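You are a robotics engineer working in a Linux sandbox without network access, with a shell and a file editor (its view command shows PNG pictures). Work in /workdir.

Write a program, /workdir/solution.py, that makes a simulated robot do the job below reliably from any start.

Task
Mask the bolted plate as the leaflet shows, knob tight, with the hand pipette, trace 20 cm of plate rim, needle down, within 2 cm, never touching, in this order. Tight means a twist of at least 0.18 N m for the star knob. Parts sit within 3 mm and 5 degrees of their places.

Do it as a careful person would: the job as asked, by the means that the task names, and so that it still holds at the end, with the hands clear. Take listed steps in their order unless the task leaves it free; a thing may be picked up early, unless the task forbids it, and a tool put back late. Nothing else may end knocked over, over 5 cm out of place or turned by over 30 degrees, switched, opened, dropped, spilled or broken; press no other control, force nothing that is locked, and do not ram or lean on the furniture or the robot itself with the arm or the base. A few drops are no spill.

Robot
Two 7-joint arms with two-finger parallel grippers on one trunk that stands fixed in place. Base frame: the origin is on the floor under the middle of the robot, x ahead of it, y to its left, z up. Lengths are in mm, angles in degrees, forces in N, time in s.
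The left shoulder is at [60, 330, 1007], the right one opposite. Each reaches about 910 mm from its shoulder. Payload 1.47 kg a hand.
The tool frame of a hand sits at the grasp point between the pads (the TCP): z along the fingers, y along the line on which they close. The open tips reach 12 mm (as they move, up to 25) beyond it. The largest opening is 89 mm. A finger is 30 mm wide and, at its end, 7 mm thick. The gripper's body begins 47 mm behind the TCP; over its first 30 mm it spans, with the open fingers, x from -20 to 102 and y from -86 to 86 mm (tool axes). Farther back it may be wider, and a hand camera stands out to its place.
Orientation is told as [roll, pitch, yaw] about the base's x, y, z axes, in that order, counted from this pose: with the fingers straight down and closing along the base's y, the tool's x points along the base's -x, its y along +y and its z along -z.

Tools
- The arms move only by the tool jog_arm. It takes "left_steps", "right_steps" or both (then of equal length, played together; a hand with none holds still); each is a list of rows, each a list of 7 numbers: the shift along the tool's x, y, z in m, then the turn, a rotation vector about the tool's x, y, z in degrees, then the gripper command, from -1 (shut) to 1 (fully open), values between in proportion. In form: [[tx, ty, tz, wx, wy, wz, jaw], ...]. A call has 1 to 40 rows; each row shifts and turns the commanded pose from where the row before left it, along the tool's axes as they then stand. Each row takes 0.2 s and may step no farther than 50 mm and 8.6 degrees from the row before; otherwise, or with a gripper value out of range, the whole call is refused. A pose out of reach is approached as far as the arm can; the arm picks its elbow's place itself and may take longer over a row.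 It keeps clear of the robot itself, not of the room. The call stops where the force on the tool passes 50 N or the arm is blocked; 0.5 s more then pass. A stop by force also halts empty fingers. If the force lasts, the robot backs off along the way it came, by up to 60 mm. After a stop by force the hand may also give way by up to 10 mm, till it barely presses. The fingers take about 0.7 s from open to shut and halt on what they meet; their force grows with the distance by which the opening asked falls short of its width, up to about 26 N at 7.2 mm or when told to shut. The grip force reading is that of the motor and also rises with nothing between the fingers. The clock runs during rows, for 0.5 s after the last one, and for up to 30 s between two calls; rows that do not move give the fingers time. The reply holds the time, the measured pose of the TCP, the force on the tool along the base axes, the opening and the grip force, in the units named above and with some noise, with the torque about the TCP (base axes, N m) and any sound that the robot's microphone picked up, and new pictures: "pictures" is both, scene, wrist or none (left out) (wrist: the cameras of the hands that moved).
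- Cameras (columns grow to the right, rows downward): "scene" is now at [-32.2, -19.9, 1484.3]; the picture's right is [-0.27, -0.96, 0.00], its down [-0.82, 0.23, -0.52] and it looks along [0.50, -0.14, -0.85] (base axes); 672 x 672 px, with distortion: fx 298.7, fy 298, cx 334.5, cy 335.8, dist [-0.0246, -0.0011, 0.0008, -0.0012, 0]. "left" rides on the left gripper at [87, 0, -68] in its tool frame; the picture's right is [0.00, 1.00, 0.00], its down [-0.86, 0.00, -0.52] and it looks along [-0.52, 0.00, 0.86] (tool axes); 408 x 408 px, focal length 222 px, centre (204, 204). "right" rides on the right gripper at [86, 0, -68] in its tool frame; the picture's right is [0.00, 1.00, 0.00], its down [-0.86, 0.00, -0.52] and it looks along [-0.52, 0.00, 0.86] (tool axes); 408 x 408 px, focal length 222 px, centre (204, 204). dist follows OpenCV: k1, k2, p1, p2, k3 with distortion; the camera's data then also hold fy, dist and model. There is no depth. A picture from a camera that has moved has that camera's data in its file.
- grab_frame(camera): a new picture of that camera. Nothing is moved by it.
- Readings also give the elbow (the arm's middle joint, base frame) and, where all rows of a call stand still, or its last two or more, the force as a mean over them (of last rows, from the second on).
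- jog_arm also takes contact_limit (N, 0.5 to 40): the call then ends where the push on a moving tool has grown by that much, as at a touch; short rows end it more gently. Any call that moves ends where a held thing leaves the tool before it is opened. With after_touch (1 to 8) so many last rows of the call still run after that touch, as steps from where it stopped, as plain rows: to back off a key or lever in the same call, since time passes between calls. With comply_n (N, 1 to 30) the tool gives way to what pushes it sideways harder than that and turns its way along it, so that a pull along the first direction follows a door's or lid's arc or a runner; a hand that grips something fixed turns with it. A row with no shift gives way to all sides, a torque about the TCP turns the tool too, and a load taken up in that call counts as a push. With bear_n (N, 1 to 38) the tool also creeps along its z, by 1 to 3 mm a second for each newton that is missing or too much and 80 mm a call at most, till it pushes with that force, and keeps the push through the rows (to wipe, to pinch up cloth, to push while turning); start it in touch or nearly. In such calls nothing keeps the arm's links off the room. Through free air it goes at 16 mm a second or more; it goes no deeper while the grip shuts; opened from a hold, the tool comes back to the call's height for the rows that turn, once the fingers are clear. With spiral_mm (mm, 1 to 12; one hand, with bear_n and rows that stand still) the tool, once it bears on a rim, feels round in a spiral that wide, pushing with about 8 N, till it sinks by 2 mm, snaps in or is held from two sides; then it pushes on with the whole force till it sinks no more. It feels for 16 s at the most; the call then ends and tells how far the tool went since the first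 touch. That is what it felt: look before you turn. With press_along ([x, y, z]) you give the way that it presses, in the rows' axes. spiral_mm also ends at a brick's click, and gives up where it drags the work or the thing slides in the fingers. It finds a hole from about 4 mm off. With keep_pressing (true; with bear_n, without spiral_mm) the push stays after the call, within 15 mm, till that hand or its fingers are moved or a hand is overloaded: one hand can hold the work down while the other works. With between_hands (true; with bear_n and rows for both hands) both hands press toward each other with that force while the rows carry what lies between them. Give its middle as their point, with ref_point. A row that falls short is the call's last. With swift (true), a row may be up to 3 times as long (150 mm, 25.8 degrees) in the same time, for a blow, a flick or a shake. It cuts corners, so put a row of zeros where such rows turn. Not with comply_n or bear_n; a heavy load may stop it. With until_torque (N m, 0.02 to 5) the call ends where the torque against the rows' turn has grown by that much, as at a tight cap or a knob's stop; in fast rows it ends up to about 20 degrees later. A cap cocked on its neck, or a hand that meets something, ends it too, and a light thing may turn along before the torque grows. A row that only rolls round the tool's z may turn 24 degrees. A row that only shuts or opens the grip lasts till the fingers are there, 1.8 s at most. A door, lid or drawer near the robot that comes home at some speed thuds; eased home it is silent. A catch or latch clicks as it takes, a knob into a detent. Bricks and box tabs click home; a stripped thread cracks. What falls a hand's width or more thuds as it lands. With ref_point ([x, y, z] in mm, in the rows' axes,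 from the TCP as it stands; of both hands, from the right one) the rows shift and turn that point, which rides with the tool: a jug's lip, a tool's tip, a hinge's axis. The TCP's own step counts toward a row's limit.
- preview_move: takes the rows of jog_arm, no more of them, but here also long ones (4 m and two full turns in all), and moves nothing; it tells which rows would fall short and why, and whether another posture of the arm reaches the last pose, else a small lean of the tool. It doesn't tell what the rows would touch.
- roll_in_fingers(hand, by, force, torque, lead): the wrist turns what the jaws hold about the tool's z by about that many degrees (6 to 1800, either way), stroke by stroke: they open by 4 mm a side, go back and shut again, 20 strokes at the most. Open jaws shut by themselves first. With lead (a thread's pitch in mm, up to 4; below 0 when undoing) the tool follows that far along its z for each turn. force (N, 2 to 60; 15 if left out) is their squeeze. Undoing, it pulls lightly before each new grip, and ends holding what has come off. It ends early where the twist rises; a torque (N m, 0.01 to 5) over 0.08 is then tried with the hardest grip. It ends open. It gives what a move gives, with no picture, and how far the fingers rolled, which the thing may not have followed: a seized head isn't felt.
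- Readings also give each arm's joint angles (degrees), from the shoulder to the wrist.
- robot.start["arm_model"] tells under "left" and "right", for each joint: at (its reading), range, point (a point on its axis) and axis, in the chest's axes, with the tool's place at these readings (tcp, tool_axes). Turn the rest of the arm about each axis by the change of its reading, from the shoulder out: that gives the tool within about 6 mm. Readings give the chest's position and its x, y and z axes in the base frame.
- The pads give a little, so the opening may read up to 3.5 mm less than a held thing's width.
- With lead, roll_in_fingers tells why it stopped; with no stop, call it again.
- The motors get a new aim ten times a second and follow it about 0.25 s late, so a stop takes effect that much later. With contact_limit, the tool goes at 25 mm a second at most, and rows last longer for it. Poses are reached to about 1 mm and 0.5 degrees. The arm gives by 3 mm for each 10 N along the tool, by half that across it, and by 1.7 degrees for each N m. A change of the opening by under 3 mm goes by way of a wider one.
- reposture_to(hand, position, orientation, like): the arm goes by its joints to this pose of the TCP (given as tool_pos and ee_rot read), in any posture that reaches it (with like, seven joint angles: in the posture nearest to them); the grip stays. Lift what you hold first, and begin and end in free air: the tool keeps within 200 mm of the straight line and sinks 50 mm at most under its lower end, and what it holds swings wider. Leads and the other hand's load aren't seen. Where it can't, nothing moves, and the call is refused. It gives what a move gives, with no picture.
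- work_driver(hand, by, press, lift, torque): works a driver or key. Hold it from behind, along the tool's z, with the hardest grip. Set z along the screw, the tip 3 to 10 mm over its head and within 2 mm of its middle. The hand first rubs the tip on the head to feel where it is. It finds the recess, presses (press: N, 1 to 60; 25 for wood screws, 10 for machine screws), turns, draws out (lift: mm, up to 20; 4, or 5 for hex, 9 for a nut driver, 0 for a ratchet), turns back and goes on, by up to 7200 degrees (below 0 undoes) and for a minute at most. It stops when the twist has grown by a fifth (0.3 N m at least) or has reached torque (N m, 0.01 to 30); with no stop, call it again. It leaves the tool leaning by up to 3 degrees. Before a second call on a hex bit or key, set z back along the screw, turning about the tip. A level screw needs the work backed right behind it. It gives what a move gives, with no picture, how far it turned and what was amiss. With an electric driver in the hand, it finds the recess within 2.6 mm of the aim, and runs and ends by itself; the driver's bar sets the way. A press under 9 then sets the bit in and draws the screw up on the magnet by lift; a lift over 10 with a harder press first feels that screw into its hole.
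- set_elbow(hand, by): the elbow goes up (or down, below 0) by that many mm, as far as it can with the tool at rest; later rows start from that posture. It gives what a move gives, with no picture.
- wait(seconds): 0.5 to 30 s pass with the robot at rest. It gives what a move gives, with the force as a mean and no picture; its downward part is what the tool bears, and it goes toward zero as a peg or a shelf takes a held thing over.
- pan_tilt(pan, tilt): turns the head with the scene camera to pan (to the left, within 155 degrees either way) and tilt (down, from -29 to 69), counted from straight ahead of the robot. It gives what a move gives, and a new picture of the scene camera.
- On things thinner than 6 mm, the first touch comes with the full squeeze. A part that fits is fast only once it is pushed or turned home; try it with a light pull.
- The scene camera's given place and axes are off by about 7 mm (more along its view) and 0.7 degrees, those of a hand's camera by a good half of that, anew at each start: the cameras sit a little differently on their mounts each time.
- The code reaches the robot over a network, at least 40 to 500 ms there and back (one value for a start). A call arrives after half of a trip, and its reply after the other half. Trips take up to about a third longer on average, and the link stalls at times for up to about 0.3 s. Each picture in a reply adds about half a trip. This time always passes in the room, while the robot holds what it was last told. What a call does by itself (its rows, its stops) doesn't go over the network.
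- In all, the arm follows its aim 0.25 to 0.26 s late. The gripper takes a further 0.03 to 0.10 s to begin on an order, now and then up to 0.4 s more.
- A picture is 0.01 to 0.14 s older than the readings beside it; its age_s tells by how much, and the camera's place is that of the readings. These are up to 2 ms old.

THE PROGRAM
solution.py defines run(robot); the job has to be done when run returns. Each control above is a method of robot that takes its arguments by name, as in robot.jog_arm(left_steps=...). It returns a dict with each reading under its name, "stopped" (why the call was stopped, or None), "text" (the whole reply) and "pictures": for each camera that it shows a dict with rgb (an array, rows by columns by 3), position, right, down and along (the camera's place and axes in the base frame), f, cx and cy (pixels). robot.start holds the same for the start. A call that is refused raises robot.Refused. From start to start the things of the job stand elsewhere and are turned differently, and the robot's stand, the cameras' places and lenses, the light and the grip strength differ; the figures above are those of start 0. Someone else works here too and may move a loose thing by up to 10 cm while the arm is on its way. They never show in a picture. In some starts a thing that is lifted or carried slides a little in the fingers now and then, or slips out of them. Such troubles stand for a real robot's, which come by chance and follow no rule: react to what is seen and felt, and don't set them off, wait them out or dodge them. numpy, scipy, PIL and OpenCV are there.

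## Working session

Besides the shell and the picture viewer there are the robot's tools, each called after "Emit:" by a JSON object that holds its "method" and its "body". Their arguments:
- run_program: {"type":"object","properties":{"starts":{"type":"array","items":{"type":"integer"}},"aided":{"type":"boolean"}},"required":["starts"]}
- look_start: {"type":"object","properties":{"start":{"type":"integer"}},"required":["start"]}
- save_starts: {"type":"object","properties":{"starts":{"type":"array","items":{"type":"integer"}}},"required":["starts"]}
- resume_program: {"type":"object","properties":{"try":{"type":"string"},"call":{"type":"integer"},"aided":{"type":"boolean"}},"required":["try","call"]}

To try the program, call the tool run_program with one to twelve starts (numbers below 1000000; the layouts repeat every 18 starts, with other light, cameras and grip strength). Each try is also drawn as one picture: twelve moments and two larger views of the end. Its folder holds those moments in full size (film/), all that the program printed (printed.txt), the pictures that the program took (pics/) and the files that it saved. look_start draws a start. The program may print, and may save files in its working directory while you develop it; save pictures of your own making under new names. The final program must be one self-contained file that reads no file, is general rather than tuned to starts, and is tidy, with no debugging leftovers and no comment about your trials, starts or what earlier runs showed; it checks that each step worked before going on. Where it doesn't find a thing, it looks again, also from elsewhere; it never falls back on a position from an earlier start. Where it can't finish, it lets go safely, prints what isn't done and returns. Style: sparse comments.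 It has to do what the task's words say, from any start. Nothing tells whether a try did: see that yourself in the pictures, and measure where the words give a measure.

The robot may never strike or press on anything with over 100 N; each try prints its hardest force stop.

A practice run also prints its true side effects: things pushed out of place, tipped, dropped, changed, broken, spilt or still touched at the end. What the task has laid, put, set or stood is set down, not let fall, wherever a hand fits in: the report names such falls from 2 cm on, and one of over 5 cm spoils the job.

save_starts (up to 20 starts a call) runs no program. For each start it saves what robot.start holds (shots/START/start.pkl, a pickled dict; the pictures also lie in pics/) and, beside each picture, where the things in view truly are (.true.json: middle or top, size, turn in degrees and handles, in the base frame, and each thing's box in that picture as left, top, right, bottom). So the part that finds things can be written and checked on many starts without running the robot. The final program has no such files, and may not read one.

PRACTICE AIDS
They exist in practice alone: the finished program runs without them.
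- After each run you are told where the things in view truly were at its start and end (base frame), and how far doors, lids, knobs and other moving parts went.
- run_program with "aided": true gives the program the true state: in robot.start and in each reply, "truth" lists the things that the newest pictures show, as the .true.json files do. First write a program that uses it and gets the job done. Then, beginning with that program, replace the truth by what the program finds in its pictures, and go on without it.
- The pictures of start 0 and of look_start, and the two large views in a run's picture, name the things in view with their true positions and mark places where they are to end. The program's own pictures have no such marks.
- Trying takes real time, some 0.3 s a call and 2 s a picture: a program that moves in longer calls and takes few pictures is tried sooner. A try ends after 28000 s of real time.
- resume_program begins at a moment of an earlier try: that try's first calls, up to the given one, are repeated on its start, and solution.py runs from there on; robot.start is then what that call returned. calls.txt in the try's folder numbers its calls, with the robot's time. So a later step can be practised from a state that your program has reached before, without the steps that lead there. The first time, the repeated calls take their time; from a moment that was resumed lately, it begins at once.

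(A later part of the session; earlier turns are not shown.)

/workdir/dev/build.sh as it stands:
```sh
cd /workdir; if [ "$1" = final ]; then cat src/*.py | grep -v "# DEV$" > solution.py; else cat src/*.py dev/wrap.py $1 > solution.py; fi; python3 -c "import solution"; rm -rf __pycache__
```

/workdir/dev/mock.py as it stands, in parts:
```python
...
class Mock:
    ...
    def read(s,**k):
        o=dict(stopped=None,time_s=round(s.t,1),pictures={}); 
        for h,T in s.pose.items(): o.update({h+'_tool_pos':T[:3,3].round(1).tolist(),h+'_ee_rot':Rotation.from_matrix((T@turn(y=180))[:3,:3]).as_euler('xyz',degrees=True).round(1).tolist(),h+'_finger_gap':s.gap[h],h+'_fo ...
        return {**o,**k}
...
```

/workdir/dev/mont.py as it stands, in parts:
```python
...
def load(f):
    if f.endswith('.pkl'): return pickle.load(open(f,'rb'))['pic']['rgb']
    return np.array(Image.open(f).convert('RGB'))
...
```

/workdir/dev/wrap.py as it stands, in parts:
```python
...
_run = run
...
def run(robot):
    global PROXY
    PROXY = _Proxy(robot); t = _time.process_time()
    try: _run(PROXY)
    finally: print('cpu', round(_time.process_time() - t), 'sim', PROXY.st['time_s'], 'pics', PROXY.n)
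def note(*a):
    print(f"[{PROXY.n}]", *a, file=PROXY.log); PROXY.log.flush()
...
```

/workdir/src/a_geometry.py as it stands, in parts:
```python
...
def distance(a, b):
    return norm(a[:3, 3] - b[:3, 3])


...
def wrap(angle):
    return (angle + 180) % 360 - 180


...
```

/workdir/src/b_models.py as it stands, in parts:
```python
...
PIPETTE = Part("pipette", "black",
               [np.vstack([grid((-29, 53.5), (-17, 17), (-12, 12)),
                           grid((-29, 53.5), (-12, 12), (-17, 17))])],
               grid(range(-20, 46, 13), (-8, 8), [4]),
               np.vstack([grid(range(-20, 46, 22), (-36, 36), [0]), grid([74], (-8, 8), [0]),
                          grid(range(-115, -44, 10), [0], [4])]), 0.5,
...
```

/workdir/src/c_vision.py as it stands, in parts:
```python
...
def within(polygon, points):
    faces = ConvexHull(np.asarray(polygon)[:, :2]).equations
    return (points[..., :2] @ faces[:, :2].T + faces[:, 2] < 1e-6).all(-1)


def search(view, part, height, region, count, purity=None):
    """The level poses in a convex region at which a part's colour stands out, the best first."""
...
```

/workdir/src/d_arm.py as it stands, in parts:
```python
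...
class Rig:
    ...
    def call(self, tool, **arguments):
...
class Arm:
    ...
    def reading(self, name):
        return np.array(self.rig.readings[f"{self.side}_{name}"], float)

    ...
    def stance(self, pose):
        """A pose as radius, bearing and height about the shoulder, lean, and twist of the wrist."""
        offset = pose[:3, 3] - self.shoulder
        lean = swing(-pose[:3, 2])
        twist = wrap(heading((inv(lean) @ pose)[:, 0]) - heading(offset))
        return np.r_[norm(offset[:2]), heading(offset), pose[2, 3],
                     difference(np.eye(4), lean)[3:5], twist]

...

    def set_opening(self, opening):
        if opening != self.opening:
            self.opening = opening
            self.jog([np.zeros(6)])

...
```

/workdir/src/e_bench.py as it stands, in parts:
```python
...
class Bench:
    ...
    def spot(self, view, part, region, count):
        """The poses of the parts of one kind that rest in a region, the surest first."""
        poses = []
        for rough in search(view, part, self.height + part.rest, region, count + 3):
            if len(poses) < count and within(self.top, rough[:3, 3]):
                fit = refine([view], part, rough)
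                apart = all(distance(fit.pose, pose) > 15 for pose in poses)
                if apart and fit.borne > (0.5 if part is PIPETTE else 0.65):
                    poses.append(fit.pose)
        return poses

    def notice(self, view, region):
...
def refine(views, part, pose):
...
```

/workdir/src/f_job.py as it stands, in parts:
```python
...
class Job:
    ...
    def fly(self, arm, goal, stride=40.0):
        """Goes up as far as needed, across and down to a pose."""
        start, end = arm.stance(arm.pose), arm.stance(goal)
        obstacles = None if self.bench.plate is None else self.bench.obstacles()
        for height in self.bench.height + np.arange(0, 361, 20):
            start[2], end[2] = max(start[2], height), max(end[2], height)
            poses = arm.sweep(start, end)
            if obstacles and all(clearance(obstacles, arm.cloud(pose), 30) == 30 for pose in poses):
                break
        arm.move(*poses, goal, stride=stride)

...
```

```bash
cd /workdir && grep -v PIC runs/010_start3/log.txt | head -16 | cut -c1-200; echo; grep -v PIC runs/010_start11/log.txt | head -22 | cut -c1-200; python3 -c "
import pickle
s=pickle.load(open('shots/0/start.pkl','rb'))
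print(s['arm_model']['left'])"; cat dev/kin.py
```

```text
jog_arm l 36  t 8.0 [219.4, 674.6, 1077.8] [0.2, -0.2, -115.0] F [0.0, 0.1, 0.4] gap 89.0 q [-14, -27, -40, 117, -16, 84, 16]  
jog_arm r 36  t 16.1 [219.6, -674.1, 1079.8] [-0.2, -0.1, 115.0] F [0.1, 0.0, -0.6] gap 88.8 q [-29, -22, -29, 117, -11, 83, 10]  
jog_arm l 34  t 26.4 [585.8, -83.4, 917.1] [-9.1, -3.3, 32.0] F [0.0, 0.1, -0.4] gap 89.0 q [41, 34, -4, 80, 3, 56, -112]  
jog_arm l 11  t 29.9 [557.4, -63.5, 907.8] [-19.7, 15.8, 88.8] F [-0.3, -0.4, 0.1] gap 89.0 q [53, 21, -16, 110, 12, 25, -58]  
jog_arm l 10  t 33.0 [618.0, -43.9, 907.5] [22.3, 9.8, 143.6] F [0.3, -0.1, 0.0] gap 89.0 q [35, 40, -13, 74, 35, 66, -27]  
jog_arm l 11  t 37.3 [554.5, -124.0, 904.7] [-6.8, 23.4, -169.3] F [0.1, -0.2, 0.3] gap 89.0 q [78, 46, -42, 76, 7, 59, 56]  
jog_arm l 11  t 41.5 [587.0, -84.8, 920.4] [9.1, -3.5, -108.6] F [-0.1, 0.7, -0.4] gap 89.0 q [68, 42, -44, 78, 33, 62, 93]  
[6] calib left 0.97 [563.3 -99.7 739.2] 0.1 [ 1.1  0.6  3.7  0.2  0.3 -0.1]
jog_arm l 34  t 50.6 [219.6, 672.6, 1083.1] [0.1, 0.1, -115.0] F [0.6, -0.2, 0.1] gap 89.0 q [10, -40, -52, 116, -30, 92, 29]  
jog_arm r 27  t 57.0 [635.7, -105.0, 915.0] [0.2, 0.1, 91.9] F [-0.3, -0.1, 0.6] gap 88.8 q [19, 32, 3, 82, -2, 66, 110]  
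jog_arm r 1  t 57.9 [632.9, -96.8, 919.5] [0.2, 0.1, 91.9] F [0.4, -0.2, -0.4] gap 88.8 q [20, 32, 3, 81, -2, 67, 111]  
jog_arm r 11  t 61.3 [578.0, -119.1, 907.3] [-19.6, 16.2, 148.9] F [-1.3, -0.4, -0.3] gap 88.8 q [11, 8, 11, 128, -5, 19, 55]  
jog_arm r 11  t 64.8 [614.9, -52.2, 908.8] [21.7, -0.2, -157.9] F [0.2, 0.5, -0.8] gap 88.8 q [26, 37, 12, 77, -29, 75, 24]  
jog_arm r 11  t 68.2 [654.7, -146.7, 910.7] [-14.5, 17.0, -110.2] F [-0.3, 0.2, -0.2] gap 88.8 q [-13, 40, 33, 78, 1, 70, -59]  
jog_arm r 11  t 71.5 [632.2, -100.3, 917.7] [-0.3, -0.1, -48.1] F [0.6, -0.1, -0.6] gap 88.8 q [-5, 36, 37, 82, -22, 70, -97]  
[11] calib right 0.96 [ 563.7 -100.5  740. ] 0.45 [ 0.2 -2.1 -0.4 -0.2  0.  -0.1]

jog_arm l 35  t 7.8 [221.0, 676.0, 1079.0] [0.2, -0.1, -115.1] F [0.9, 0.0, 0.2] gap 88.9 q [-4, -31, -46, 116, -22, 86, 20]  
jog_arm r 35  t 15.7 [221.1, -674.8, 1079.5] [-0.1, 0.1, 115.3] F [-0.1, 0.4, -0.5] gap 88.8 q [-26, -23, -32, 117, -12, 83, 11]  
jog_arm l 35  t 26.0 [484.6, -140.9, 918.4] [0.4, 0.2, 22.3] F [0.2, -0.1, 0.4] gap 88.9 q [56, 36, -11, 76, 7, 70, -114]  
jog_arm l 11  t 29.2 [443.2, -97.7, 907.0] [-19.7, 15.8, 78.9] F [-0.2, 0.1, -0.3] gap 88.9 q [70, 11, -22, 124, 10, 20, -58]  
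jog_arm l 11  t 32.3 [520.5, -107.3, 909.2] [21.9, 0.0, 131.8] F [0.3, 0.0, 0.9] gap 88.9 q [50, 41, -22, 71, 36, 79, -26]  
jog_arm l 11  t 35.4 [444.0, -176.0, 911.2] [-14.1, 16.6, 179.8] F [0.6, 0.0, 0.3] gap 88.9 q [89, 47, -45, 73, 10, 72, 52]  
jog_arm l 11  t 38.5 [483.2, -139.6, 919.4] [0.1, 0.4, -118.0] F [-0.1, 0.2, 0.5] gap 88.9 q [80, 44, -49, 75, 33, 75, 93]  
[6] calib left 0.94 [ 414.2 -151.   738.9] 0.36 [-1.8 -1.2  6.  -0.4 -0.  -0. ]
jog_arm l 35  t 47.6 [218.7, 674.0, 1079.5] [0.1, -0.2, -115.0] F [-0.7, -0.1, -0.5] gap 88.9 q [14, -44, -54, 115, -34, 94, 33]  
jog_arm r 21  t 52.7 [485.2, -149.8, 918.1] [0.2, 0.0, 92.7] F [-0.4, -0.6, -0.4] gap 88.8 q [7, 2, 16, 123, 0, 55, 111]  
jog_arm r 11  t 55.9 [431.9, -174.4, 906.7] [-19.7, 15.9, 150.2] F [0.6, -0.4, 0.2] gap 88.8 q [17, -22, 7, 159, 7, 17, 45]  
jog_arm r 11  t 59.1 [465.1, -104.5, 908.9] [21.8, -0.2, -156.9] F [0.0, -0.5, 0.2] gap 88.8 q [15, 8, 24, 119, -27, 63, 30]  
jog_arm r 11  t 62.2 [503.8, -197.8, 909.4] [-14.3, 16.7, -109.3] F [-0.5, -0.6, -0.6] gap 88.8 q [-6, 7, 14, 120, 22, 61, -77]  
jog_arm r 11  t 65.3 [483.5, -149.2, 919.5] [-0.2, 0.0, -47.0] F [-0.3, 0.5, -0.5] gap 88.8 q [2, 2, 21, 123, -1, 55, -109]  
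[11] calib right 0.91 [ 413.7 -150.4  739.5] -0.29 [ 1.9 -3.6 -4.6  0.4 -0.6  0.4]
[11] plan disc left 4.0 [619.8 203.1 739.5] [574.  -12.8 769.5   0.    0.   -2.2]
jog_arm r 29  t 79.4 [218.3, -674.8, 1078.9] [-0.3, -0.2, 114.9] F [0.0, -0.2, 0.4] gap 88.8 q [-46, -20, -16, 118, -5, 82, 5]  
jog_arm l 24  t 85.4 [617.8, 201.8, 823.8] [-0.1, -0.1, 164.8] F [0.4, 0.0, -0.3] gap 53.8 q [143, -51, -115, 99, -51, 65, 28]  
[12]   seen disc [617.2 207.3 750.5] err [ 0.2 -0.7 -0.5] 0.0
jog_arm l 4  t 88.0 [619.0, 207.8, 800.4] [-0.1, 0.0, 165.3] F [-0.7, -0.9, 0.1] gap 53.8 q [143, -53, -117, 99, -53, 63, 29]  
jog_arm l 5 {'contact_limit': 6} t 89.6 [617.3, 208.8, 778.0] [-0.1, 0.0, 164.8] F [0.0, -0.1, -0.1] gap 53.8 q [144, -55, -119, 100, -55, 61, 30]  
jog_arm l 3 {'contact_limit': 6} t 90.8 [617.1, 207.5, 768.9] [-0.1, 0.0, 164.8] F [0.0, 0.2, 0.2] gap 53.8 q [144, -56, -120, 100, -56, 60, 30]  
{'at': [-38.06, -11.72, 22.89, 119.38, 4.78, 71.5, 162.86], 'range': [[-175.0, 175.0], [-116.0, 118.0], [-175.0, 175.0], [-3.0, 181.0], [-175.0, 175.0], [-95.0, 178.0], [-175.0, 175.0]], 'point': [[60.0, 330.0, 0.0], [60.0, 330.0, 0.0], [13.2, 293.3, 286.9], [63.0, 306.4, 296.7], [398.7, 403.1, 261.3], [398.7, 403.1, 261.3], [471.4, 425.5, 164.3]], 'axis': [[0.0, 0.0, -1.0], [-0.6165, 0.7873, 0.0], [0.1599, 0.1252, -0.9792], [-0.2682, 0.9601, 0.079], [-0.9063, -0.2793, 0.3173], [-0.2945, 0.9557, 0.0], [0.0, 0.0, 1.0]], 'slides': [False, False, False, False, False, False, False], 'tcp': [471.4, 425.5, 14.5], 'tool_axes': [[-1.0, 0.0002, 0.0], [0.0002, 1.0, 0.0], [0.0, 0.0, -1.0]]}
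import sys; sys.path.insert(0,'dev')
from base import *
import glob
np.set_printoptions(suppress=True,linewidth=150,precision=2)
d=pickle.load(open('shots/0/start.pkl','rb'))
def fk(m,q):
    R=np.eye(3); t=np.zeros(3); P=[];A=[]
    for i in range(7):
        a=R@np.array(m['axis'][i]); a/=np.linalg.norm(a); p=R@np.array(m['point'][i])+t; P.append(p);A.append(a)
        Ri=Rot.from_rotvec(a*np.radians(q[i]-m['at'][i])).as_matrix()
        R=Ri@R; t=Ri@(t-p)+p
    return R@m['tcp']+t, R@np.array(m['tool_axes']).T, np.array(P),np.array(A)
for h in ('left','right'):
    m=d['arm_model'][h]
    print(h); 
    for a in fk(m,np.zeros(7)): print(a)
for f in sorted(glob.glob('runs/003_start0/v_*.pkl'))[::3]:
    v=pickle.load(open(f,'rb')); h='left' if '_b' in f else 'right'; st=v['st']
    p,R,P,A=fk(d['arm_model'][h],st[h+'_joint angles'])
    print(p+[0,0,1007]-st[h+'_tool_pos'], np.degrees(Rot.from_matrix(R@rot(st[h+'_ee_rot']).T).as_rotvec()))
```

```bash
cd /workdir && grep -E '^(jog_arm|roll)' runs/010_start0/log.txt | awk '{ if ($3>8) print }' | sed -E 's/F \[[^]]*\]//' | cut -c1-150
```

```text
jog_arm l 19  t 4.9 [220.3, 675.1, 1079.7] [0.0, 0.0, -115.1]  gap 89.0 q [-41, -20, -20, 118, -7, 82, 6]  
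jog_arm r 36  t 13.2 [220.1, -674.9, 1080.6] [-0.1, 0.1, 115.0]  gap 88.9 q [-30, -22, -28, 117, -10, 82, 10]  
jog_arm l 35  t 24.7 [477.6, -142.5, 921.2] [0.3, 0.0, 21.5]  gap 89.0 q [27, 38, 32, 76, -20, 72, -99]  
jog_arm l 11  t 28.6 [439.3, -98.4, 907.6] [-19.8, 16.1, 78.9]  gap 89.0 q [23, 11, 26, 125, -12, 20, -42]  
jog_arm l 11  t 32.7 [514.7, -109.0, 909.6] [21.7, -0.1, 131.3]  gap 89.0 q [22, 40, 22, 74, 8, 72, -12]  
jog_arm l 11  t 36.7 [438.9, -175.9, 911.4] [-14.0, 16.7, 179.4]  gap 89.0 q [61, 38, 0, 74, -22, 74, 69]  
jog_arm l 11  t 40.8 [476.3, -141.6, 920.0] [-0.3, 0.2, -118.6]  gap 89.0 q [51, 34, -4, 77, 2, 69, 109]  
jog_arm l 35  t 50.6 [221.0, 673.2, 1078.8] [0.0, 0.1, -115.0]  gap 89.0 q [-11, -28, -42, 117, -18, 84, 18]  
jog_arm r 21  t 55.8 [482.3, -149.1, 919.5] [0.0, -0.2, 93.4]  gap 88.9 q [3, 1, 20, 124, 0, 55, 110]  
jog_arm r 11  t 59.8 [430.2, -172.6, 905.9] [-19.7, 15.8, 150.1]  gap 88.9 q [15, -22, 10, 159, 10, 18, 43]  
jog_arm r 11  t 63.9 [463.2, -104.0, 910.3] [22.2, 0.0, -157.1]  gap 88.9 q [12, 8, 28, 119, -28, 64, 31]  
jog_arm r 11  t 67.8 [503.3, -196.0, 909.3] [-14.6, 16.7, -109.1]  gap 88.9 q [-10, 7, 18, 120, 22, 61, -77]  
jog_arm r 11  t 71.9 [482.3, -150.7, 919.3] [0.0, 0.3, -47.0]  gap 88.9 q [-2, 1, 25, 124, 0, 55, -110]  
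jog_arm r 29  t 86.8 [220.7, -674.0, 1080.0] [-0.2, 0.3, 114.9]  gap 88.9 q [-52, -20, -10, 118, -3, 81, 3]  
jog_arm l 20  t 92.2 [495.1, 217.1, 826.3] [0.2, 0.0, 165.0]  gap 54.1 q [29, 9, -14, 132, 4, 40, -3]  
jog_arm l 15  t 110.7 [413.8, -149.8, 884.0] [-0.2, -0.2, 89.6]  gap 30.2 q [50, 29, 5, 92, -3, 59, -35]  
jog_arm l 32 {'contact_limit': 5} t 123.8 [415.1, -149.8, 802.9] [0.1, 0.3, 89.5]  gap 30.2 q [49, 35, 5, 96, -4, 49, -35]  stopped in row 32 (left ha
jog_arm l 35  t 138.6 [222.2, 675.6, 1080.3] [0.1, 0.0, -115.1]  gap 40.9 q [-15, -26, -39, 117, -16, 84, 15]  
jog_arm r 10  t 141.5 [416.5, -606.4, 908.5] [-0.1, 0.0, 142.1]  gap 88.9 q [-38, 0, 0, 126, 0, 53, 0]  
jog_arm r 10  t 146.4 [220.4, -673.9, 1081.8] [0.0, 0.2, 115.2]  gap 88.9 q [-50, -20, -12, 118, -4, 82, 4]  
jog_arm r 10  t 151.7 [418.0, -606.6, 909.4] [-0.2, -0.3, 142.0]  gap 88.9 q [-36, 1, -2, 126, 0, 54, 0]  
jog_arm r 12  t 161.2 [219.8, -675.6, 1079.6] [-0.2, -0.2, 114.9]  gap 88.9 q [-50, -19, -12, 117, -4, 82, 4]  
jog_arm r 10  t 166.6 [416.5, -607.1, 908.7] [-0.1, 0.1, 142.1]  gap 88.9 q [-36, 0, -2, 126, 0, 53, 0]  
jog_arm r 12  t 177.0 [221.9, -676.8, 1078.7] [-0.1, -0.4, 115.3]  gap 88.9 q [-50, -19, -13, 117, -4, 82, 4]  
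jog_arm r 10  t 183.1 [416.9, -606.8, 911.2] [-0.2, 0.3, 142.0]  gap 88.9 q [-36, 0, -2, 126, 0, 53, 0]  
jog_arm r 18  t 225.7 [415.7, -149.3, 888.4] [0.1, 0.0, -149.7]  gap 33.4 q [-2, -8, 28, 139, 5, 49, -7]  
jog_arm r 11 {'contact_limit': 8} t 234.7 [414.5, -150.1, 835.0] [0.2, -0.2, -149.9]  gap 33.1 q [-2, -1, 29, 142, 0, 39, -4]  stopped in row 11 (righ
jog_arm r 15  t 410.1 [273.3, 233.1, 840.2] [-0.1, -0.2, -105.0]  gap 29.7 q [48, 36, 26, 92, -18, 56, 5]  
jog_arm r 18  t 427.3 [493.7, -149.8, 859.3] [-0.1, 23.6, 180.0]  gap 13.6 q [20, 0, 2, 144, -33, 16, 52]  
jog_arm r 11 {'contact_limit': 9} t 436.7 [514.6, -150.2, 810.4] [-0.1, 23.6, 179.9]  gap 13.6 q [21, 11, -2, 140, -47, 10, 64] snap stopped in row 11
jog_arm r 14  t 449.5 [271.1, 184.7, 839.6] [-0.3, 0.0, -104.9]  gap 29.5 q [42, 28, 28, 106, -16, 51, 3]  
jog_arm r 13  t 466.2 [486.5, -106.1, 858.1] [15.7, 16.6, -117.7]  gap 13.4 q [15, 2, 12, 144, -18, 12, -17]  
jog_arm r 11 {'contact_limit': 9} t 475.4 [506.6, -101.0, 810.8] [15.6, 16.5, -117.2]  gap 13.4 q [18, 13, 6, 139, -31, 6, -7] snap stopped in row 11 
jog_arm r 14  t 487.6 [319.0, 237.3, 840.0] [0.2, -0.1, -90.2]  gap 29.8 q [45, 40, 28, 85, -21, 59, -12]  
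jog_arm r 19  t 505.1 [486.0, -190.7, 860.7] [1.1, 23.1, 165.3]  gap 13.9 q [17, -3, 3, 145, -37, 23, 68]  
jog_arm r 12 {'contact_limit': 9} t 514.8 [506.5, -199.2, 810.5] [1.3, 22.4, 165.2]  gap 13.9 q [16, 8, 0, 141, -48, 17, 76] snap stopped in row 12 (r
jog_arm r 19  t 527.3 [266.6, 283.2, 839.6] [0.2, -0.1, -105.0]  gap 29.5 q [51, 46, 30, 77, -24, 63, 9]  
jog_arm r 15  t 543.6 [468.9, -68.3, 859.4] [2.4, 20.1, -134.5]  gap 13.5 q [11, 3, 21, 142, 4, 16, -17]  
jog_arm r 11 {'contact_limit': 9} t 556.6 [483.6, -58.6, 811.6] [2.7, 20.3, -134.4]  gap 13.5 q [15, 13, 16, 139, -6, 8, -9] snap stopped in row 11 (r
jog_arm r 14  t 567.8 [317.9, 284.2, 843.0] [-0.1, 0.3, -90.3]  gap 29.7 q [50, 50, 28, 70, -23, 66, -11]  
jog_arm r 20  t 586.0 [467.5, -229.3, 860.7] [12.7, 16.1, -178.2]  gap 14.2 q [14, -5, 4, 146, -32, 32, 45]  
jog_arm r 11 {'contact_limit': 9} t 595.5 [483.0, -241.1, 811.6] [13.0, 15.7, -178.2]  gap 14.2 q [12, 4, 3, 144, -42, 25, 52] snap stopped in row 11 
jog_arm r 16  t 609.5 [318.0, 185.5, 841.4] [0.0, -0.4, -150.0]  gap 32.9 q [42, 31, 25, 100, -15, 53, 43]  
jog_arm r 12  t 626.7 [493.9, -76.6, 862.4] [3.6, 44.8, -148.6]  gap 16.7 q [14, 8, 13, 131, -155, 4, 151]  
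jog_arm r 12 {'contact_limit': 9} t 636.1 [526.5, -60.6, 825.5] [3.7, 44.8, -148.5]  gap 17.2 q [11, 18, 16, 125, -153, 8, 146] snap stopped in row 12
jog_arm r 12  t 647.5 [365.9, 188.6, 839.3] [0.0, -0.1, -120.0]  gap 32.6 q [40, 35, 24, 92, -16, 56, 10]  
jog_arm r 17  t 664.0 [493.4, -221.2, 862.8] [-3.8, 45.0, 148.9]  gap 17.0 q [24, -3, -2, 147, -87, 32, 129]  
jog_arm r 11 {'contact_limit': 9} t 673.3 [525.9, -239.2, 824.6] [-3.4, 44.9, 148.4]  gap 17.0 q [22, 8, -4, 141, -97, 30, 137] snap stopped in row 11
jog_arm r 18  t 684.3 [367.7, 237.6, 839.5] [0.1, 0.0, -120.5]  gap 32.6 q [44, 45, 26, 78, -21, 62, 13]  
jog_arm r 9  t 698.6 [421.4, 1.5, 881.8] [-7.8, 22.5, -121.4]  gap 17.0 q [-1, 2, 41, 137, 31, 26, -47]  
jog_arm r 11 {'contact_limit': 9} t 711.9 [425.6, 22.5, 834.3] [-8.0, 22.2, -121.3]  gap 17.0 q [3, 13, 39, 135, 22, 17, -41] snap stopped in row 11 (
jog_arm r 27  t 723.6 [221.1, -673.1, 1081.7] [0.1, 0.2, 114.8]  gap 26.8 q [-55, -20, -8, 118, -3, 82, 3]  
jog_arm l 17  t 728.2 [363.6, 284.7, 839.9] [-0.2, -0.3, 165.1]  gap 32.7 q [22, -20, -14, 159, -8, 40, 0]  
jog_arm l 23  t 745.1 [419.9, -302.2, 881.4] [7.9, 22.4, 121.3]  gap 16.4 q [56, 41, 4, 81, 9, 36, -8]  
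jog_arm l 11 {'contact_limit': 9} t 754.7 [424.5, -321.2, 832.5] [8.3, 21.8, 121.6]  gap 16.4 q [57, 49, 3, 74, 10, 35, -8] snap stopped in row 11 (le
jog_arm l 40  t 767.2 [267.4, 668.3, 1068.6] [0.9, -0.8, -121.3]  gap 26.7 q [-13, -20, -38, 116, -12, 82, 11]  
jog_arm r 11  t 771.9 [391.0, -446.1, 924.9] [-0.1, 0.1, 160.9]  gap 26.8 q [-31, -21, 11, 144, 5, 56, -4]  
jog_arm r 18  t 791.0 [549.6, -313.0, 1036.5] [-66.4, 89.8, 173.6]  gap 34.2 q [-19, 5, -9, 133, 92, 89, -138]  
jog_arm r 14  t 795.6 [499.2, -369.9, 983.4] [149.6, 89.7, 29.6]  gap 34.2 q [-26, 11, -15, 135, 83, 98, -147]  
jog_arm r 17  t 800.6 [424.6, -404.2, 977.8] [154.9, 89.7, 35.0]  gap 34.2 q [-32, 8, -21, 140, 72, 104, -150]  
jog_arm r 17  t 805.6 [341.1, -401.8, 976.4] [37.8, 89.6, -82.1]  gap 34.2 q [-38, 0, -27, 148, 60, 107, -154]  
jog_arm r 17  t 810.6 [258.9, -373.2, 968.4] [-79.9, 89.7, 160.1]  gap 34.2 q [-44, -8, -34, 159, 45, 108, -157]  
jog_arm r 16  t 817.4 [391.8, -463.8, 829.1] [-14.7, 0.4, 178.6]  gap 34.2 q [-42, -3, 13, 145, 20, 46, -42]  
jog_arm r 9 {'contact_limit': 5} t 821.9 [392.6, -450.0, 775.0] [-14.4, 0.0, 178.6]  gap 34.2 q [-40, 5, 14, 148, 21, 35, -42]  stopped in row 9 (righ
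jog_arm r 12  t 828.6 [220.7, -675.0, 1080.2] [0.1, 0.1, 115.2]  gap 43.5 q [-64, -19, -1, 118, 0, 81, 0]  
```

```bash
cd /workdir && cat dev/mont.py dev/lib.py; cat > dev/crop.py <<'E'
import sys,pickle,numpy as np,cv2
cols=int(sys.argv[1]); sc=float(sys.argv[2]); x0,y0,x1,y1=map(int,sys.argv[3].split(','))
ims=[]
for f in sys.argv[4:]:
    im=pickle.load(open(f,'rb'))['pic']['rgb'][y0:y1,x0:x1]
    im=cv2.resize(im,None,fx=sc,fy=sc,interpolation=cv2.INTER_CUBIC)
    cv2.putText(im,f.split('v_')[-1][:3],(2,12),0,0.45,(255,255,0),1); ims.append(im)
while len(ims)%cols: ims.append(ims[0]*0)
cv2.imwrite('dev/o.png',np.vstack([np.hstack(ims[i:i+cols]) for i in range(0,len(ims),cols)])[...,::-1])
E
python3 dev/crop.py 4 2.5 144,80,264,200 runs/010_start0/v_0{30,31,34,37,43,46,52,28}_*.pkl
```

```text
import sys, pickle, glob, numpy as np, cv2
from PIL import Image
def load(f):
    if f.endswith('.pkl'): return pickle.load(open(f,'rb'))['pic']['rgb']
    return np.array(Image.open(f).convert('RGB'))
def mont(ims, cols, scale=1, out='dev/o.png', labels=None):
    ims=[cv2.resize(np.ascontiguousarray(i),None,fx=scale,fy=scale,interpolation=cv2.INTER_CUBIC if scale>1 else cv2.INTER_AREA) for i in ims]
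    h=max(i.shape[0] for i in ims); w=max(i.shape[1] for i in ims)
    W=np.zeros((h*((len(ims)+cols-1)//cols),w*cols,3),np.uint8)
    for k,i in enumerate(ims):
        if labels: cv2.putText(i,str(labels[k]),(3,14),0,0.5,(255,255,0),1)
        W[k//cols*h:k//cols*h+i.shape[0],k%cols*w:k%cols*w+i.shape[1]]=i
    Image.fromarray(W).save(out)
if __name__=='__main__':
    cols=int(sys.argv[1]); sc=float(sys.argv[2]); r=sys.argv[3]=='r'
    fs=sys.argv[4:]
    mont([load(f)[::-1,::-1] if r else load(f) for f in fs],cols,sc,labels=[f.split('/')[-1][:-4] for f in fs])
import sys, pickle, glob, json, time; sys.path.insert(0,'/workdir/dev')
for _f in sorted(glob.glob('/workdir/src/*.py')): exec(compile(open(_f).read(),_f,'exec'))
from mont import mont
np.set_printoptions(suppress=True,linewidth=170,precision=1)
def toolpose(st,h): 
    T=shift(*st[h+'_tool_pos']); T[:3,:3]=Rotation.from_euler('xyz',st[h+'_ee_rot'],degrees=True).as_matrix(); return T@turn(y=180)
def overlay(v,items,S=1):
    im=cv2.resize(v.rgb,None,fx=S,fy=S,interpolation=cv2.INTER_CUBIC).clip(0,255); im=(255*(im/255)**.75)
    im[cv2.resize(v.blind,None,fx=S,fy=S)>0]*=[1,.7,1]; im=im.astype(np.uint8)
    for part,T in items:
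        pts,_=outline(v,part.solids,T,2.5/S)
        for q in (v.project(carry(T,pts))+.5)*S-.5: cv2.circle(im,tuple(q.round().astype(int)),0,(255,255,0),-1)
    return im
```

View /workdir/dev/o.png

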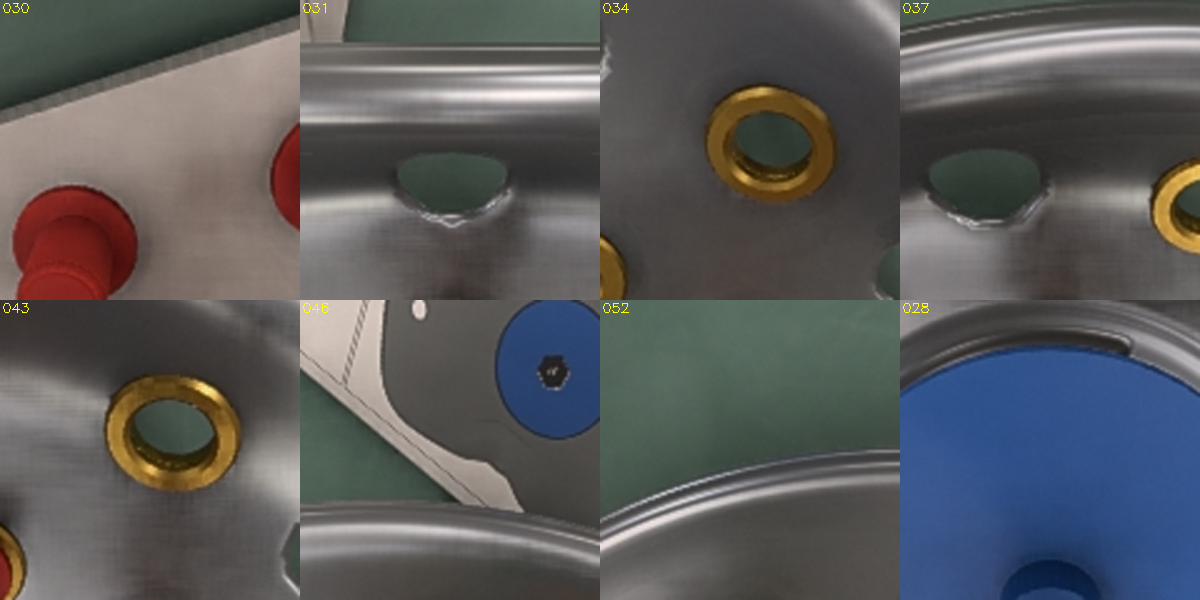

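```bash
cd /workdir && python3 dev/crop.py 4 2 129,170,279,320 runs/010_start0/v_0{30,31,34,37,43,46,52,28}_*.pkl
```

```text
(no output)
```

View /workdir/dev/o.png

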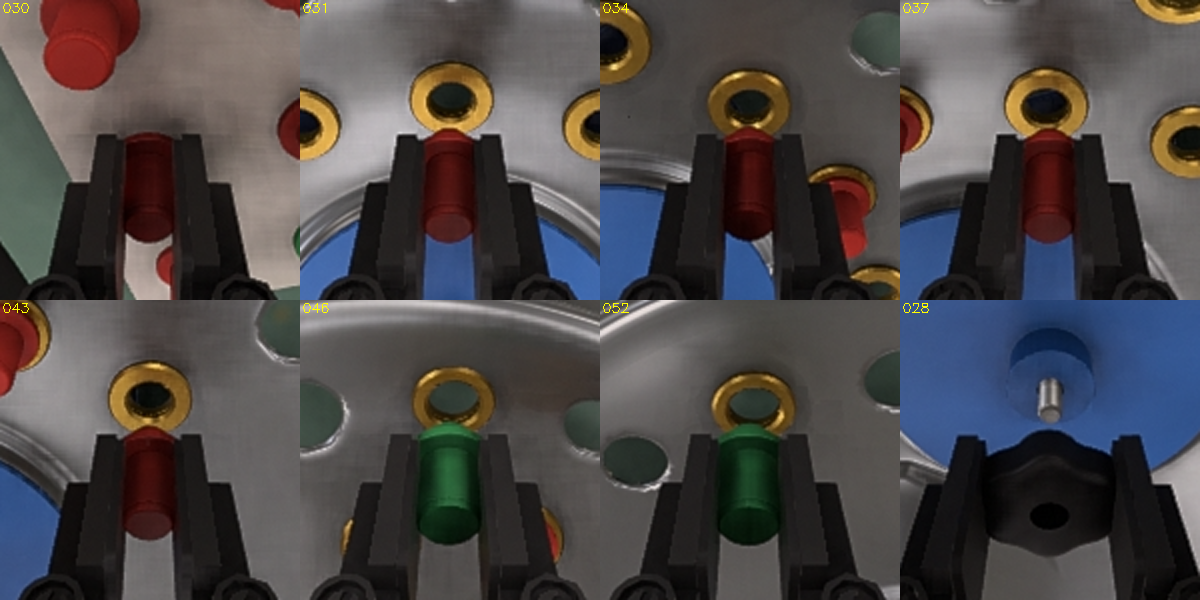

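```bash
cd /workdir && ls runs/010_start0/v_01[4-9]* runs/010_start0/v_02[0-7]* | tr '\n' ' '; python3 dev/mont.py 3 1 n runs/010_start0/v_0{14,16,19,23,24,25}_*.pkl
```

```text
runs/010_start0/v_014_right.pkl runs/010_start0/v_015_scene.pkl runs/010_start0/v_016_right.pkl runs/010_start0/v_017_right.pkl runs/010_start0/v_018_scene.pkl runs/010_start0/v_019_right.pkl runs/010_start0/v_020_right.pkl runs/010_start0/v_021_scene.pkl runs/010_start0/v_022_right.pkl runs/010_start0/v_023_right.pkl runs/010_start0/v_024_right.pkl runs/010_start0/v_025_right.pkl runs/010_start0/v_026_right.pkl runs/010_start0/v_027_right.pkl 
```

View /workdir/dev/o.png

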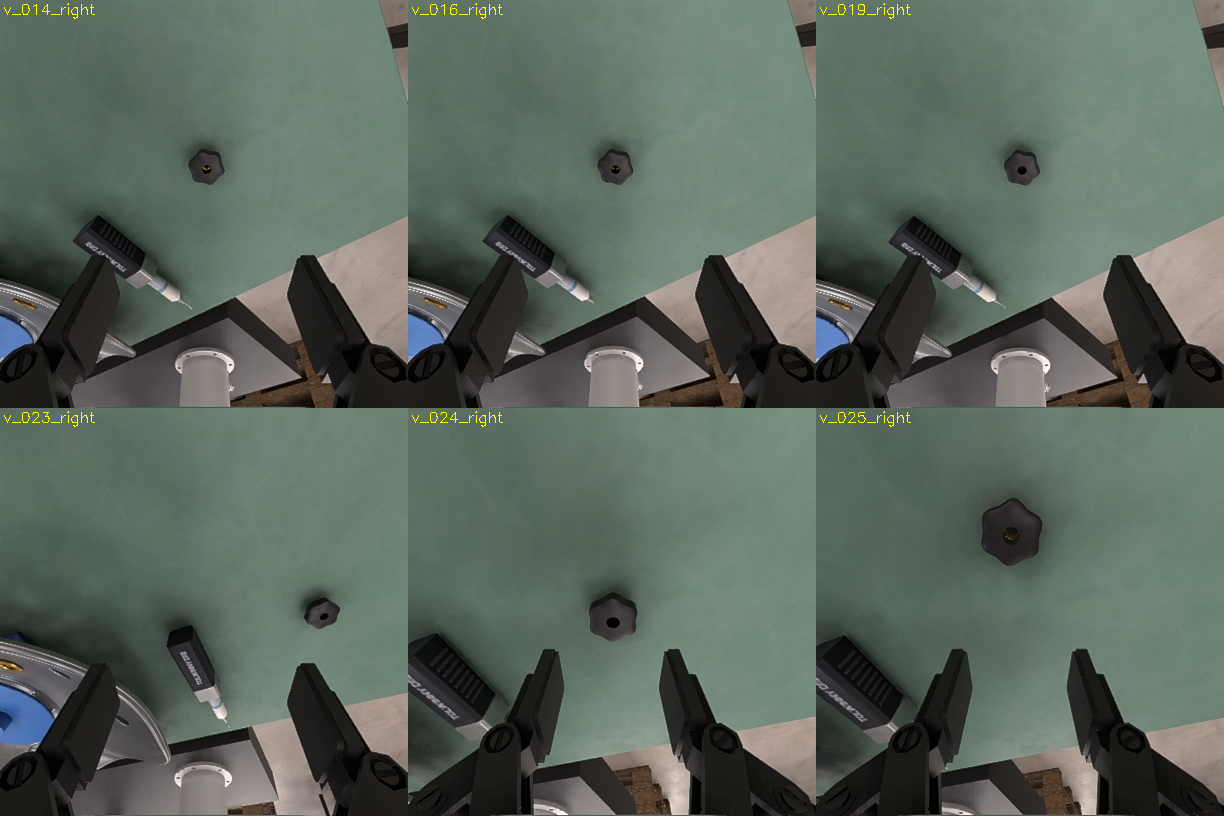

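```bash
cd /workdir && python3 - <<'E'
import re
def sub(f,a,b):
    s=open(f).read(); assert s.count(a)==1,(f,a,s.count(a)); open(f,'w').write(s.replace(a,b))
sub('src/e_bench.py','''        poses = []
        for rough in search(view, part, self.height + part.rest, region, count + 3):
            if len(poses) < count and within(self.top, rough[:3, 3]):
                fit = refine([view], part, rough)
                apart = all(distance(fit.pose, pose) > 15 for pose in poses)
                if apart and fit.borne > (0.5 if part is PIPETTE else 0.65):
                    poses.append(fit.pose)
        return poses
''','''        fits = [refine([view], part, rough)
                for rough in search(view, part, self.height + part.rest, region, count + 3)
                if within(self.top, rough[:3, 3])]
        poses = []
        for fit in sorted(fits, key=lambda fit: -fit.borne):
            apart = all(distance(fit.pose, pose) > 15 for pose in poses)
            if apart and fit.borne > (0.5 if part is PIPETTE else 0.65):
                poses.append(fit.pose)
        return poses[:count]
''')
sub('src/d_arm.py','''    def set_opening(self''','''    def straighten(self):
        """Lifts the elbow back over the arm, from where it strays as the wrist turns."""
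        if abs(self.reading("joint angles")[2]) > 25:
            self.rig.call("set_elbow", hand=self.side, by=150)

    def set_opening(self''')
sub('src/f_job.py','''        start, end = arm.stance(arm.pose), arm.stance(goal)
''','''        arm.straighten()
        start, end = arm.stance(arm.pose), arm.stance(goal)
''')
sub('dev/wrap.py','''    try: _run(PROXY)
''','''    try: _run(PROXY)
    except Trouble as e: print('TROUBLE', e)
''')
E
dev/build.sh 2>/dev/null || bash dev/build.sh
```

```text
(no output)
```

Emit:
{"method": "run_program", "body": {"starts": [1,2,3,4,5,11], "aided": true}}

```text
start 1: the program ran to its end; ended at 153 s after 66 calls; force stops 0; side effects: mask knob is still touched; mask knob does not stay where it was left; picture: runs/011_start1/film.png
truly, at the start (base frame, mm): masking disc middle [553.0, 181.0, 751.0], turned -95.0 degrees; star knob middle [315.0, -593.0, 752.0], turned -88.0 degrees; masking bung middle [274.0, 226.0, 762.0], turned -87.0 degrees; masking bung middle [276.0, 178.0, 762.0], turned -87.0 degrees; masking bung middle [279.0, 131.0, 762.0], turned -87.0 degrees; masking bung middle [322.0, 229.0, 762.0], turned -87.0 degrees; masking bung middle [324.0, 181.0, 762.0], turned -87.0 degrees; masking bung middle [327.0, 133.0, 762.0], turned -87.0 degrees; masking bung middle [370.0, 231.0, 762.0], turned -87.0 degrees; masking bung middle [372.0, 183.0, 762.0], turned -87.0 degrees; masking bung middle [375.0, 135.0, 762.0], turned -87.0 degrees; hand pipette middle [478.0, -518.0, 757.0], turned -127.0 degrees; bolted seat plate middle [413.0, -150.0, 791.0], turned -90.0 degrees; plug rack middle [324.0, 181.0, 748.0], turned -87.0 degrees; leaflet middle [749.0, -123.0, 873.0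], turned -90.0 degrees
truly, at the end (base frame, mm): masking disc middle [416.0, -150.0, 784.0], turned -140.0 degrees; star knob middle [420.0, -148.0, 822.0], turned 0.0 degrees; masking bung middle [274.0, 226.0, 762.0], turned -87.0 degrees; masking bung middle [276.0, 178.0, 762.0], turned -87.0 degrees; masking bung middle [279.0, 131.0, 762.0], turned -87.0 degrees; masking bung middle [322.0, 229.0, 762.0], turned -87.0 degrees; masking bung middle [324.0, 181.0, 762.0], turned -87.0 degrees; masking bung middle [327.0, 133.0, 762.0], turned -87.0 degrees; masking bung middle [370.0, 231.0, 762.0], turned -87.0 degrees; masking bung middle [372.0, 183.0, 762.0], turned -87.0 degrees; masking bung middle [375.0, 135.0, 762.0], turned -87.0 degrees; hand pipette middle [478.0, -518.0, 757.0], turned -127.0 degrees; bolted seat plate middle [413.0, -150.0, 791.0], turned -90.0 degrees; leaflet middle [749.0, -123.0, 873.0], turned -90.0 degrees; plug rack middle [324.0, 181.0, 748.0], turned -87.0 degrees
TROUBLE the right hand fell short: out of reach
cpu 23 sim 152.7 pics 18

start 2: the program ran to its end; ended at 611 s after 244 calls; force stops 0; side effects: mask plug is still touched; picture: runs/011_start2/film.png
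truly, at the start (base frame, mm): masking disc middle [482.0, 218.0, 751.0], turned -90.0 degrees; star knob middle [396.0, -565.0, 752.0], turned -96.0 degrees; masking bung middle [266.0, 233.0, 762.0], turned -91.0 degrees; masking bung middle [265.0, 185.0, 762.0], turned -91.0 degrees; masking bung middle [264.0, 137.0, 762.0], turned -91.0 degrees; masking bung middle [314.0, 233.0, 762.0], turned -91.0 degrees; masking bung middle [313.0, 185.0, 762.0], turned -91.0 degrees; masking bung middle [312.0, 137.0, 762.0], turned -91.0 degrees; masking bung middle [362.0, 232.0, 762.0], turned -91.0 degrees; masking bung middle [361.0, 184.0, 762.0], turned -91.0 degrees; masking bung middle [360.0, 136.0, 762.0], turned -91.0 degrees; hand pipette middle [479.0, -445.0, 757.0], turned -67.0 degrees; bolted seat plate middle [413.0, -150.0, 791.0], turned -90.0 degrees; plug rack middle [313.0, 185.0, 748.0], turned -91.0 degrees; leaflet middle [716.0, -26.0, 873.0], turned -98.0 degrees
truly, at the end (base frame, mm): masking disc middle [415.0, -150.0, 784.0], turned -105.0 degrees; star knob middle [415.0, -150.0, 807.0], turned -102.0 degrees; masking bung middle [524.0, -150.0, 790.0], turned -165.0 degrees; masking bung middle [490.0, -54.0, 790.0], turned -136.0 degrees; masking bung middle [490.0, -246.0, 790.0], turned -179.0 degrees; masking bung middle [362.0, 232.0, 762.0], turned -91.0 degrees; masking bung middle [428.0, 29.0, 818.0], turned -168.0 degrees; hand pipette middle [479.0, -445.0, 757.0], turned -67.0 degrees; bolted seat plate middle [413.0, -150.0, 791.0], turned -90.0 degrees; plug rack middle [314.0, 185.0, 748.0], turned -91.0 degrees; leaflet middle [716.0, -26.0, 873.0], turned -98.0 degrees
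TROUBLE a bung did not click
cpu 77 sim 611.4 pics 42

start 3: the program ran to its end; ended at 745 s after 299 calls; force stops 0; side effects: none; picture: runs/011_start3/film.png
truly, at the start (base frame, mm): masking disc middle [702.0, 202.0, 751.0], turned -93.0 degrees; star knob middle [471.0, -553.0, 752.0], turned -120.0 degrees; masking bung middle [423.0, 269.0, 762.0], turned -98.0 degrees; masking bung middle [416.0, 222.0, 762.0], turned -98.0 degrees; masking bung middle [409.0, 174.0, 762.0], turned -98.0 degrees; masking bung middle [470.0, 262.0, 762.0], turned -98.0 degrees; masking bung middle [463.0, 215.0, 762.0], turned -98.0 degrees; masking bung middle [457.0, 167.0, 762.0], turned -98.0 degrees; masking bung middle [518.0, 256.0, 762.0], turned -98.0 degrees; masking bung middle [511.0, 208.0, 762.0], turned -98.0 degrees; masking bung middle [504.0, 161.0, 762.0], turned -98.0 degrees; hand pipette middle [658.0, -402.0, 757.0], turned -78.0 degrees; bolted seat plate middle [563.0, -100.0, 791.0], turned -90.0 degrees; plug rack middle [463.0, 215.0, 748.0], turned -98.0 degrees
truly, at the end (base frame, mm): masking disc middle [565.0, -100.0, 784.0], turned -108.0 degrees; star knob middle [565.0, -100.0, 807.0], turned -87.0 degrees; masking bung middle [640.0, -4.0, 790.0], turned -80.0 degrees; masking bung middle [665.0, -48.0, 790.0], turned -110.0 degrees; masking bung middle [674.0, -100.0, 790.0], turned 156.0 degrees; masking bung middle [640.0, -196.0, 790.0], turned -114.0 degrees; masking bung middle [665.0, -152.0, 790.0], turned -170.0 degrees; masking bung middle [577.0, 81.0, 812.0], turned -37.0 degrees; masking bung middle [691.0, -197.0, 810.0], turned -104.0 degrees; masking bung middle [691.0, -3.0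, 810.0], turned -21.0 degrees; masking bung middle [577.0, -281.0, 812.0], turned 144.0 degrees; hand pipette middle [651.0, -405.0, 757.0], turned -78.0 degrees; bolted seat plate middle [563.0, -100.0, 791.0], turned -90.0 degrees
cpu 82 sim 744.5 pics 56

start 4: the program ran to its end; ended at 676 s after 274 calls; force stops 0; side effects: none; picture: runs/011_start4/film.png
truly, at the start (base frame, mm): masking disc middle [615.0, 48.0, 751.0], turned -74.0 degrees; star knob middle [330.0, -646.0, 752.0], turned -99.0 degrees; masking bung middle [329.0, 76.0, 762.0], turned -102.0 degrees; masking bung middle [319.0, 29.0, 762.0], turned -102.0 degrees; masking bung middle [309.0, -18.0, 762.0], turned -102.0 degrees; masking bung middle [376.0, 66.0, 762.0], turned -102.0 degrees; masking bung middle [366.0, 19.0, 762.0], turned -102.0 degrees; masking bung middle [356.0, -28.0, 762.0], turned -102.0 degrees; masking bung middle [423.0, 55.0, 762.0], turned -102.0 degrees; masking bung middle [413.0, 9.0, 762.0], turned -102.0 degrees; masking bung middle [402.0, -38.0, 762.0], turned -102.0 degrees; hand pipette middle [555.0, -652.0, 757.0], turned -72.0 degrees; bolted seat plate middle [462.0, -300.0, 791.0], turned -90.0 degrees; plug rack middle [366.0, 19.0, 748.0], turned -102.0 degrees; leaflet middle [738.0, -329.0, 873.0], turned -110.0 degrees
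truly, at the end (base frame, mm): masking disc middle [465.0, -300.0, 784.0], turned -105.0 degrees; star knob middle [465.0, -300.0, 807.0], turned -59.0 degrees; masking bung middle [574.0, -300.0, 790.0], turned -161.0 degrees; masking bung middle [565.0, -248.0, 790.0], turned -147.0 degrees; masking bung middle [540.0, -396.0, 790.0], turned 169.0 degrees; masking bung middle [565.0, -352.0, 790.0], turned -145.0 degrees; masking bung middle [540.0, -204.0, 790.0], turned -115.0 degrees; masking bung middle [477.0, -119.0, 812.0], turned 168.0 degrees; masking bung middle [591.0, -203.0, 810.0], turned -107.0 degrees; masking bung middle [591.0, -397.0, 810.0], turned 175.0 degrees; masking bung middle [477.0, -481.0, 812.0], turned 155.0 degrees; hand pipette middle [552.0, -654.0, 757.0], turned -71.0 degrees; bolted seat plate middle [462.0, -300.0, 791.0], turned -90.0 degrees
cpu 69 sim 675.6 pics 56

start 5: the program ran to its end; ended at 703 s after 297 calls; force stops 0; side effects: none; picture: runs/011_start5/film.png
truly, at the start (base frame, mm): masking disc middle [571.0, 217.0, 751.0], turned -57.0 degrees; star knob middle [350.0, -603.0, 752.0], turned -98.0 degrees; masking bung middle [245.0, 201.0, 762.0], turned -88.0 degrees; masking bung middle [247.0, 153.0, 762.0], turned -88.0 degrees; masking bung middle [249.0, 105.0, 762.0], turned -88.0 degrees; masking bung middle [293.0, 203.0, 762.0], turned -88.0 degrees; masking bung middle [295.0, 155.0, 762.0], turned -88.0 degrees; masking bung middle [297.0, 107.0, 762.0], turned -88.0 degrees; masking bung middle [341.0, 205.0, 762.0], turned -88.0 degrees; masking bung middle [343.0, 157.0, 762.0], turned -88.0 degrees; masking bung middle [345.0, 109.0, 762.0], turned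 -88.0 degrees; hand pipette middle [348.0, -462.0, 757.0], turned -73.0 degrees; bolted seat plate middle [413.0, -150.0, 791.0], turned -90.0 degrees; leaflet middle [746.0, -168.0, 873.0], turned -93.0 degrees; plug rack middle [295.0, 155.0, 748.0], turned -88.0 degrees
truly, at the end (base frame, mm): masking disc middle [416.0, -150.0, 784.0], turned -70.0 degrees; star knob middle [415.0, -150.0, 807.0], turned -28.0 degrees; masking bung middle [524.0, -150.0, 790.0], turned -178.0 degrees; masking bung middle [515.0, -98.0, 790.0], turned -148.0 degrees; masking bung middle [490.0, -246.0, 790.0], turned 136.0 degrees; masking bung middle [515.0, -202.0, 790.0], turned -177.0 degrees; masking bung middle [490.0, -54.0, 790.0], turned -132.0 degrees; masking bung middle [427.0, 31.0, 812.0], turned -165.0 degrees; masking bung middle [541.0, -53.0, 810.0], turned -108.0 degrees; masking bung middle [541.0, -247.0, 810.0], turned 166.0 degrees; masking bung middle [427.0, -331.0, 812.0], turned 167.0 degrees; hand pipette middle [351.0, -464.0, 757.0], turned -75.0 degrees; bolted seat plate middle [413.0, -150.0, 791.0], turned -90.0 degrees
TROUBLE the pipette could not be picked up
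cpu 83 sim 702.5 pics 52

start 11: the program ran to its end; ended at 685 s after 299 calls; force stops 0; side effects: none; picture: runs/011_start11/film.png
truly, at the start (base frame, mm): masking disc middle [617.0, 208.0, 751.0], turned -90.0 degrees; star knob middle [420.0, -554.0, 752.0], turned -65.0 degrees; masking bung middle [281.0, 272.0, 762.0], turned -109.0 degrees; masking bung middle [265.0, 226.0, 762.0], turned -109.0 degrees; masking bung middle [250.0, 181.0, 762.0], turned -109.0 degrees; masking bung middle [326.0, 256.0, 762.0], turned -109.0 degrees; masking bung middle [311.0, 211.0, 762.0], turned -109.0 degrees; masking bung middle [295.0, 165.0, 762.0], turned -109.0 degrees; masking bung middle [372.0, 241.0, 762.0], turned -109.0 degrees; masking bung middle [356.0, 196.0, 762.0], turned -109.0 degrees; masking bung middle [341.0, 150.0, 762.0], turned -109.0 degrees; hand pipette middle [461.0, -434.0, 757.0], turned -57.0 degrees; bolted seat plate middle [413.0, -150.0, 791.0], turned -90.0 degrees; plug rack middle [311.0, 211.0, 748.0], turned -109.0 degrees
truly, at the end (base frame, mm): masking disc middle [415.0, -150.0, 784.0], turned -104.0 degrees; star knob middle [415.0, -150.0, 807.0], turned -26.0 degrees; masking bung middle [490.0, -54.0, 790.0], turned -138.0 degrees; masking bung middle [524.0, -150.0, 790.0], turned 176.0 degrees; masking bung middle [515.0, -98.0, 790.0], turned -122.0 degrees; masking bung middle [490.0, -246.0, 790.0], turned 178.0 degrees; masking bung middle [515.0, -202.0, 790.0], turned 145.0 degrees; masking bung middle [541.0, -247.0, 810.0], turned -153.0 degrees; masking bung middle [427.0, -331.0, 812.0], turned -167.0 degrees; masking bung middle [541.0, -53.0, 810.0], turned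 -132.0 degrees; masking bung middle [427.0, 31.0, 812.0], turned -155.0 degrees; hand pipette middle [467.0, -442.0, 757.0], turned -56.0 degrees; bolted seat plate middle [413.0, -150.0, 791.0], turned -90.0 degrees; leaflet middle [756.0, -115.0, 873.0], turned -89.0 degrees
TROUBLE the pipette could not be picked up
cpu 82 sim 684.7 pics 52
```

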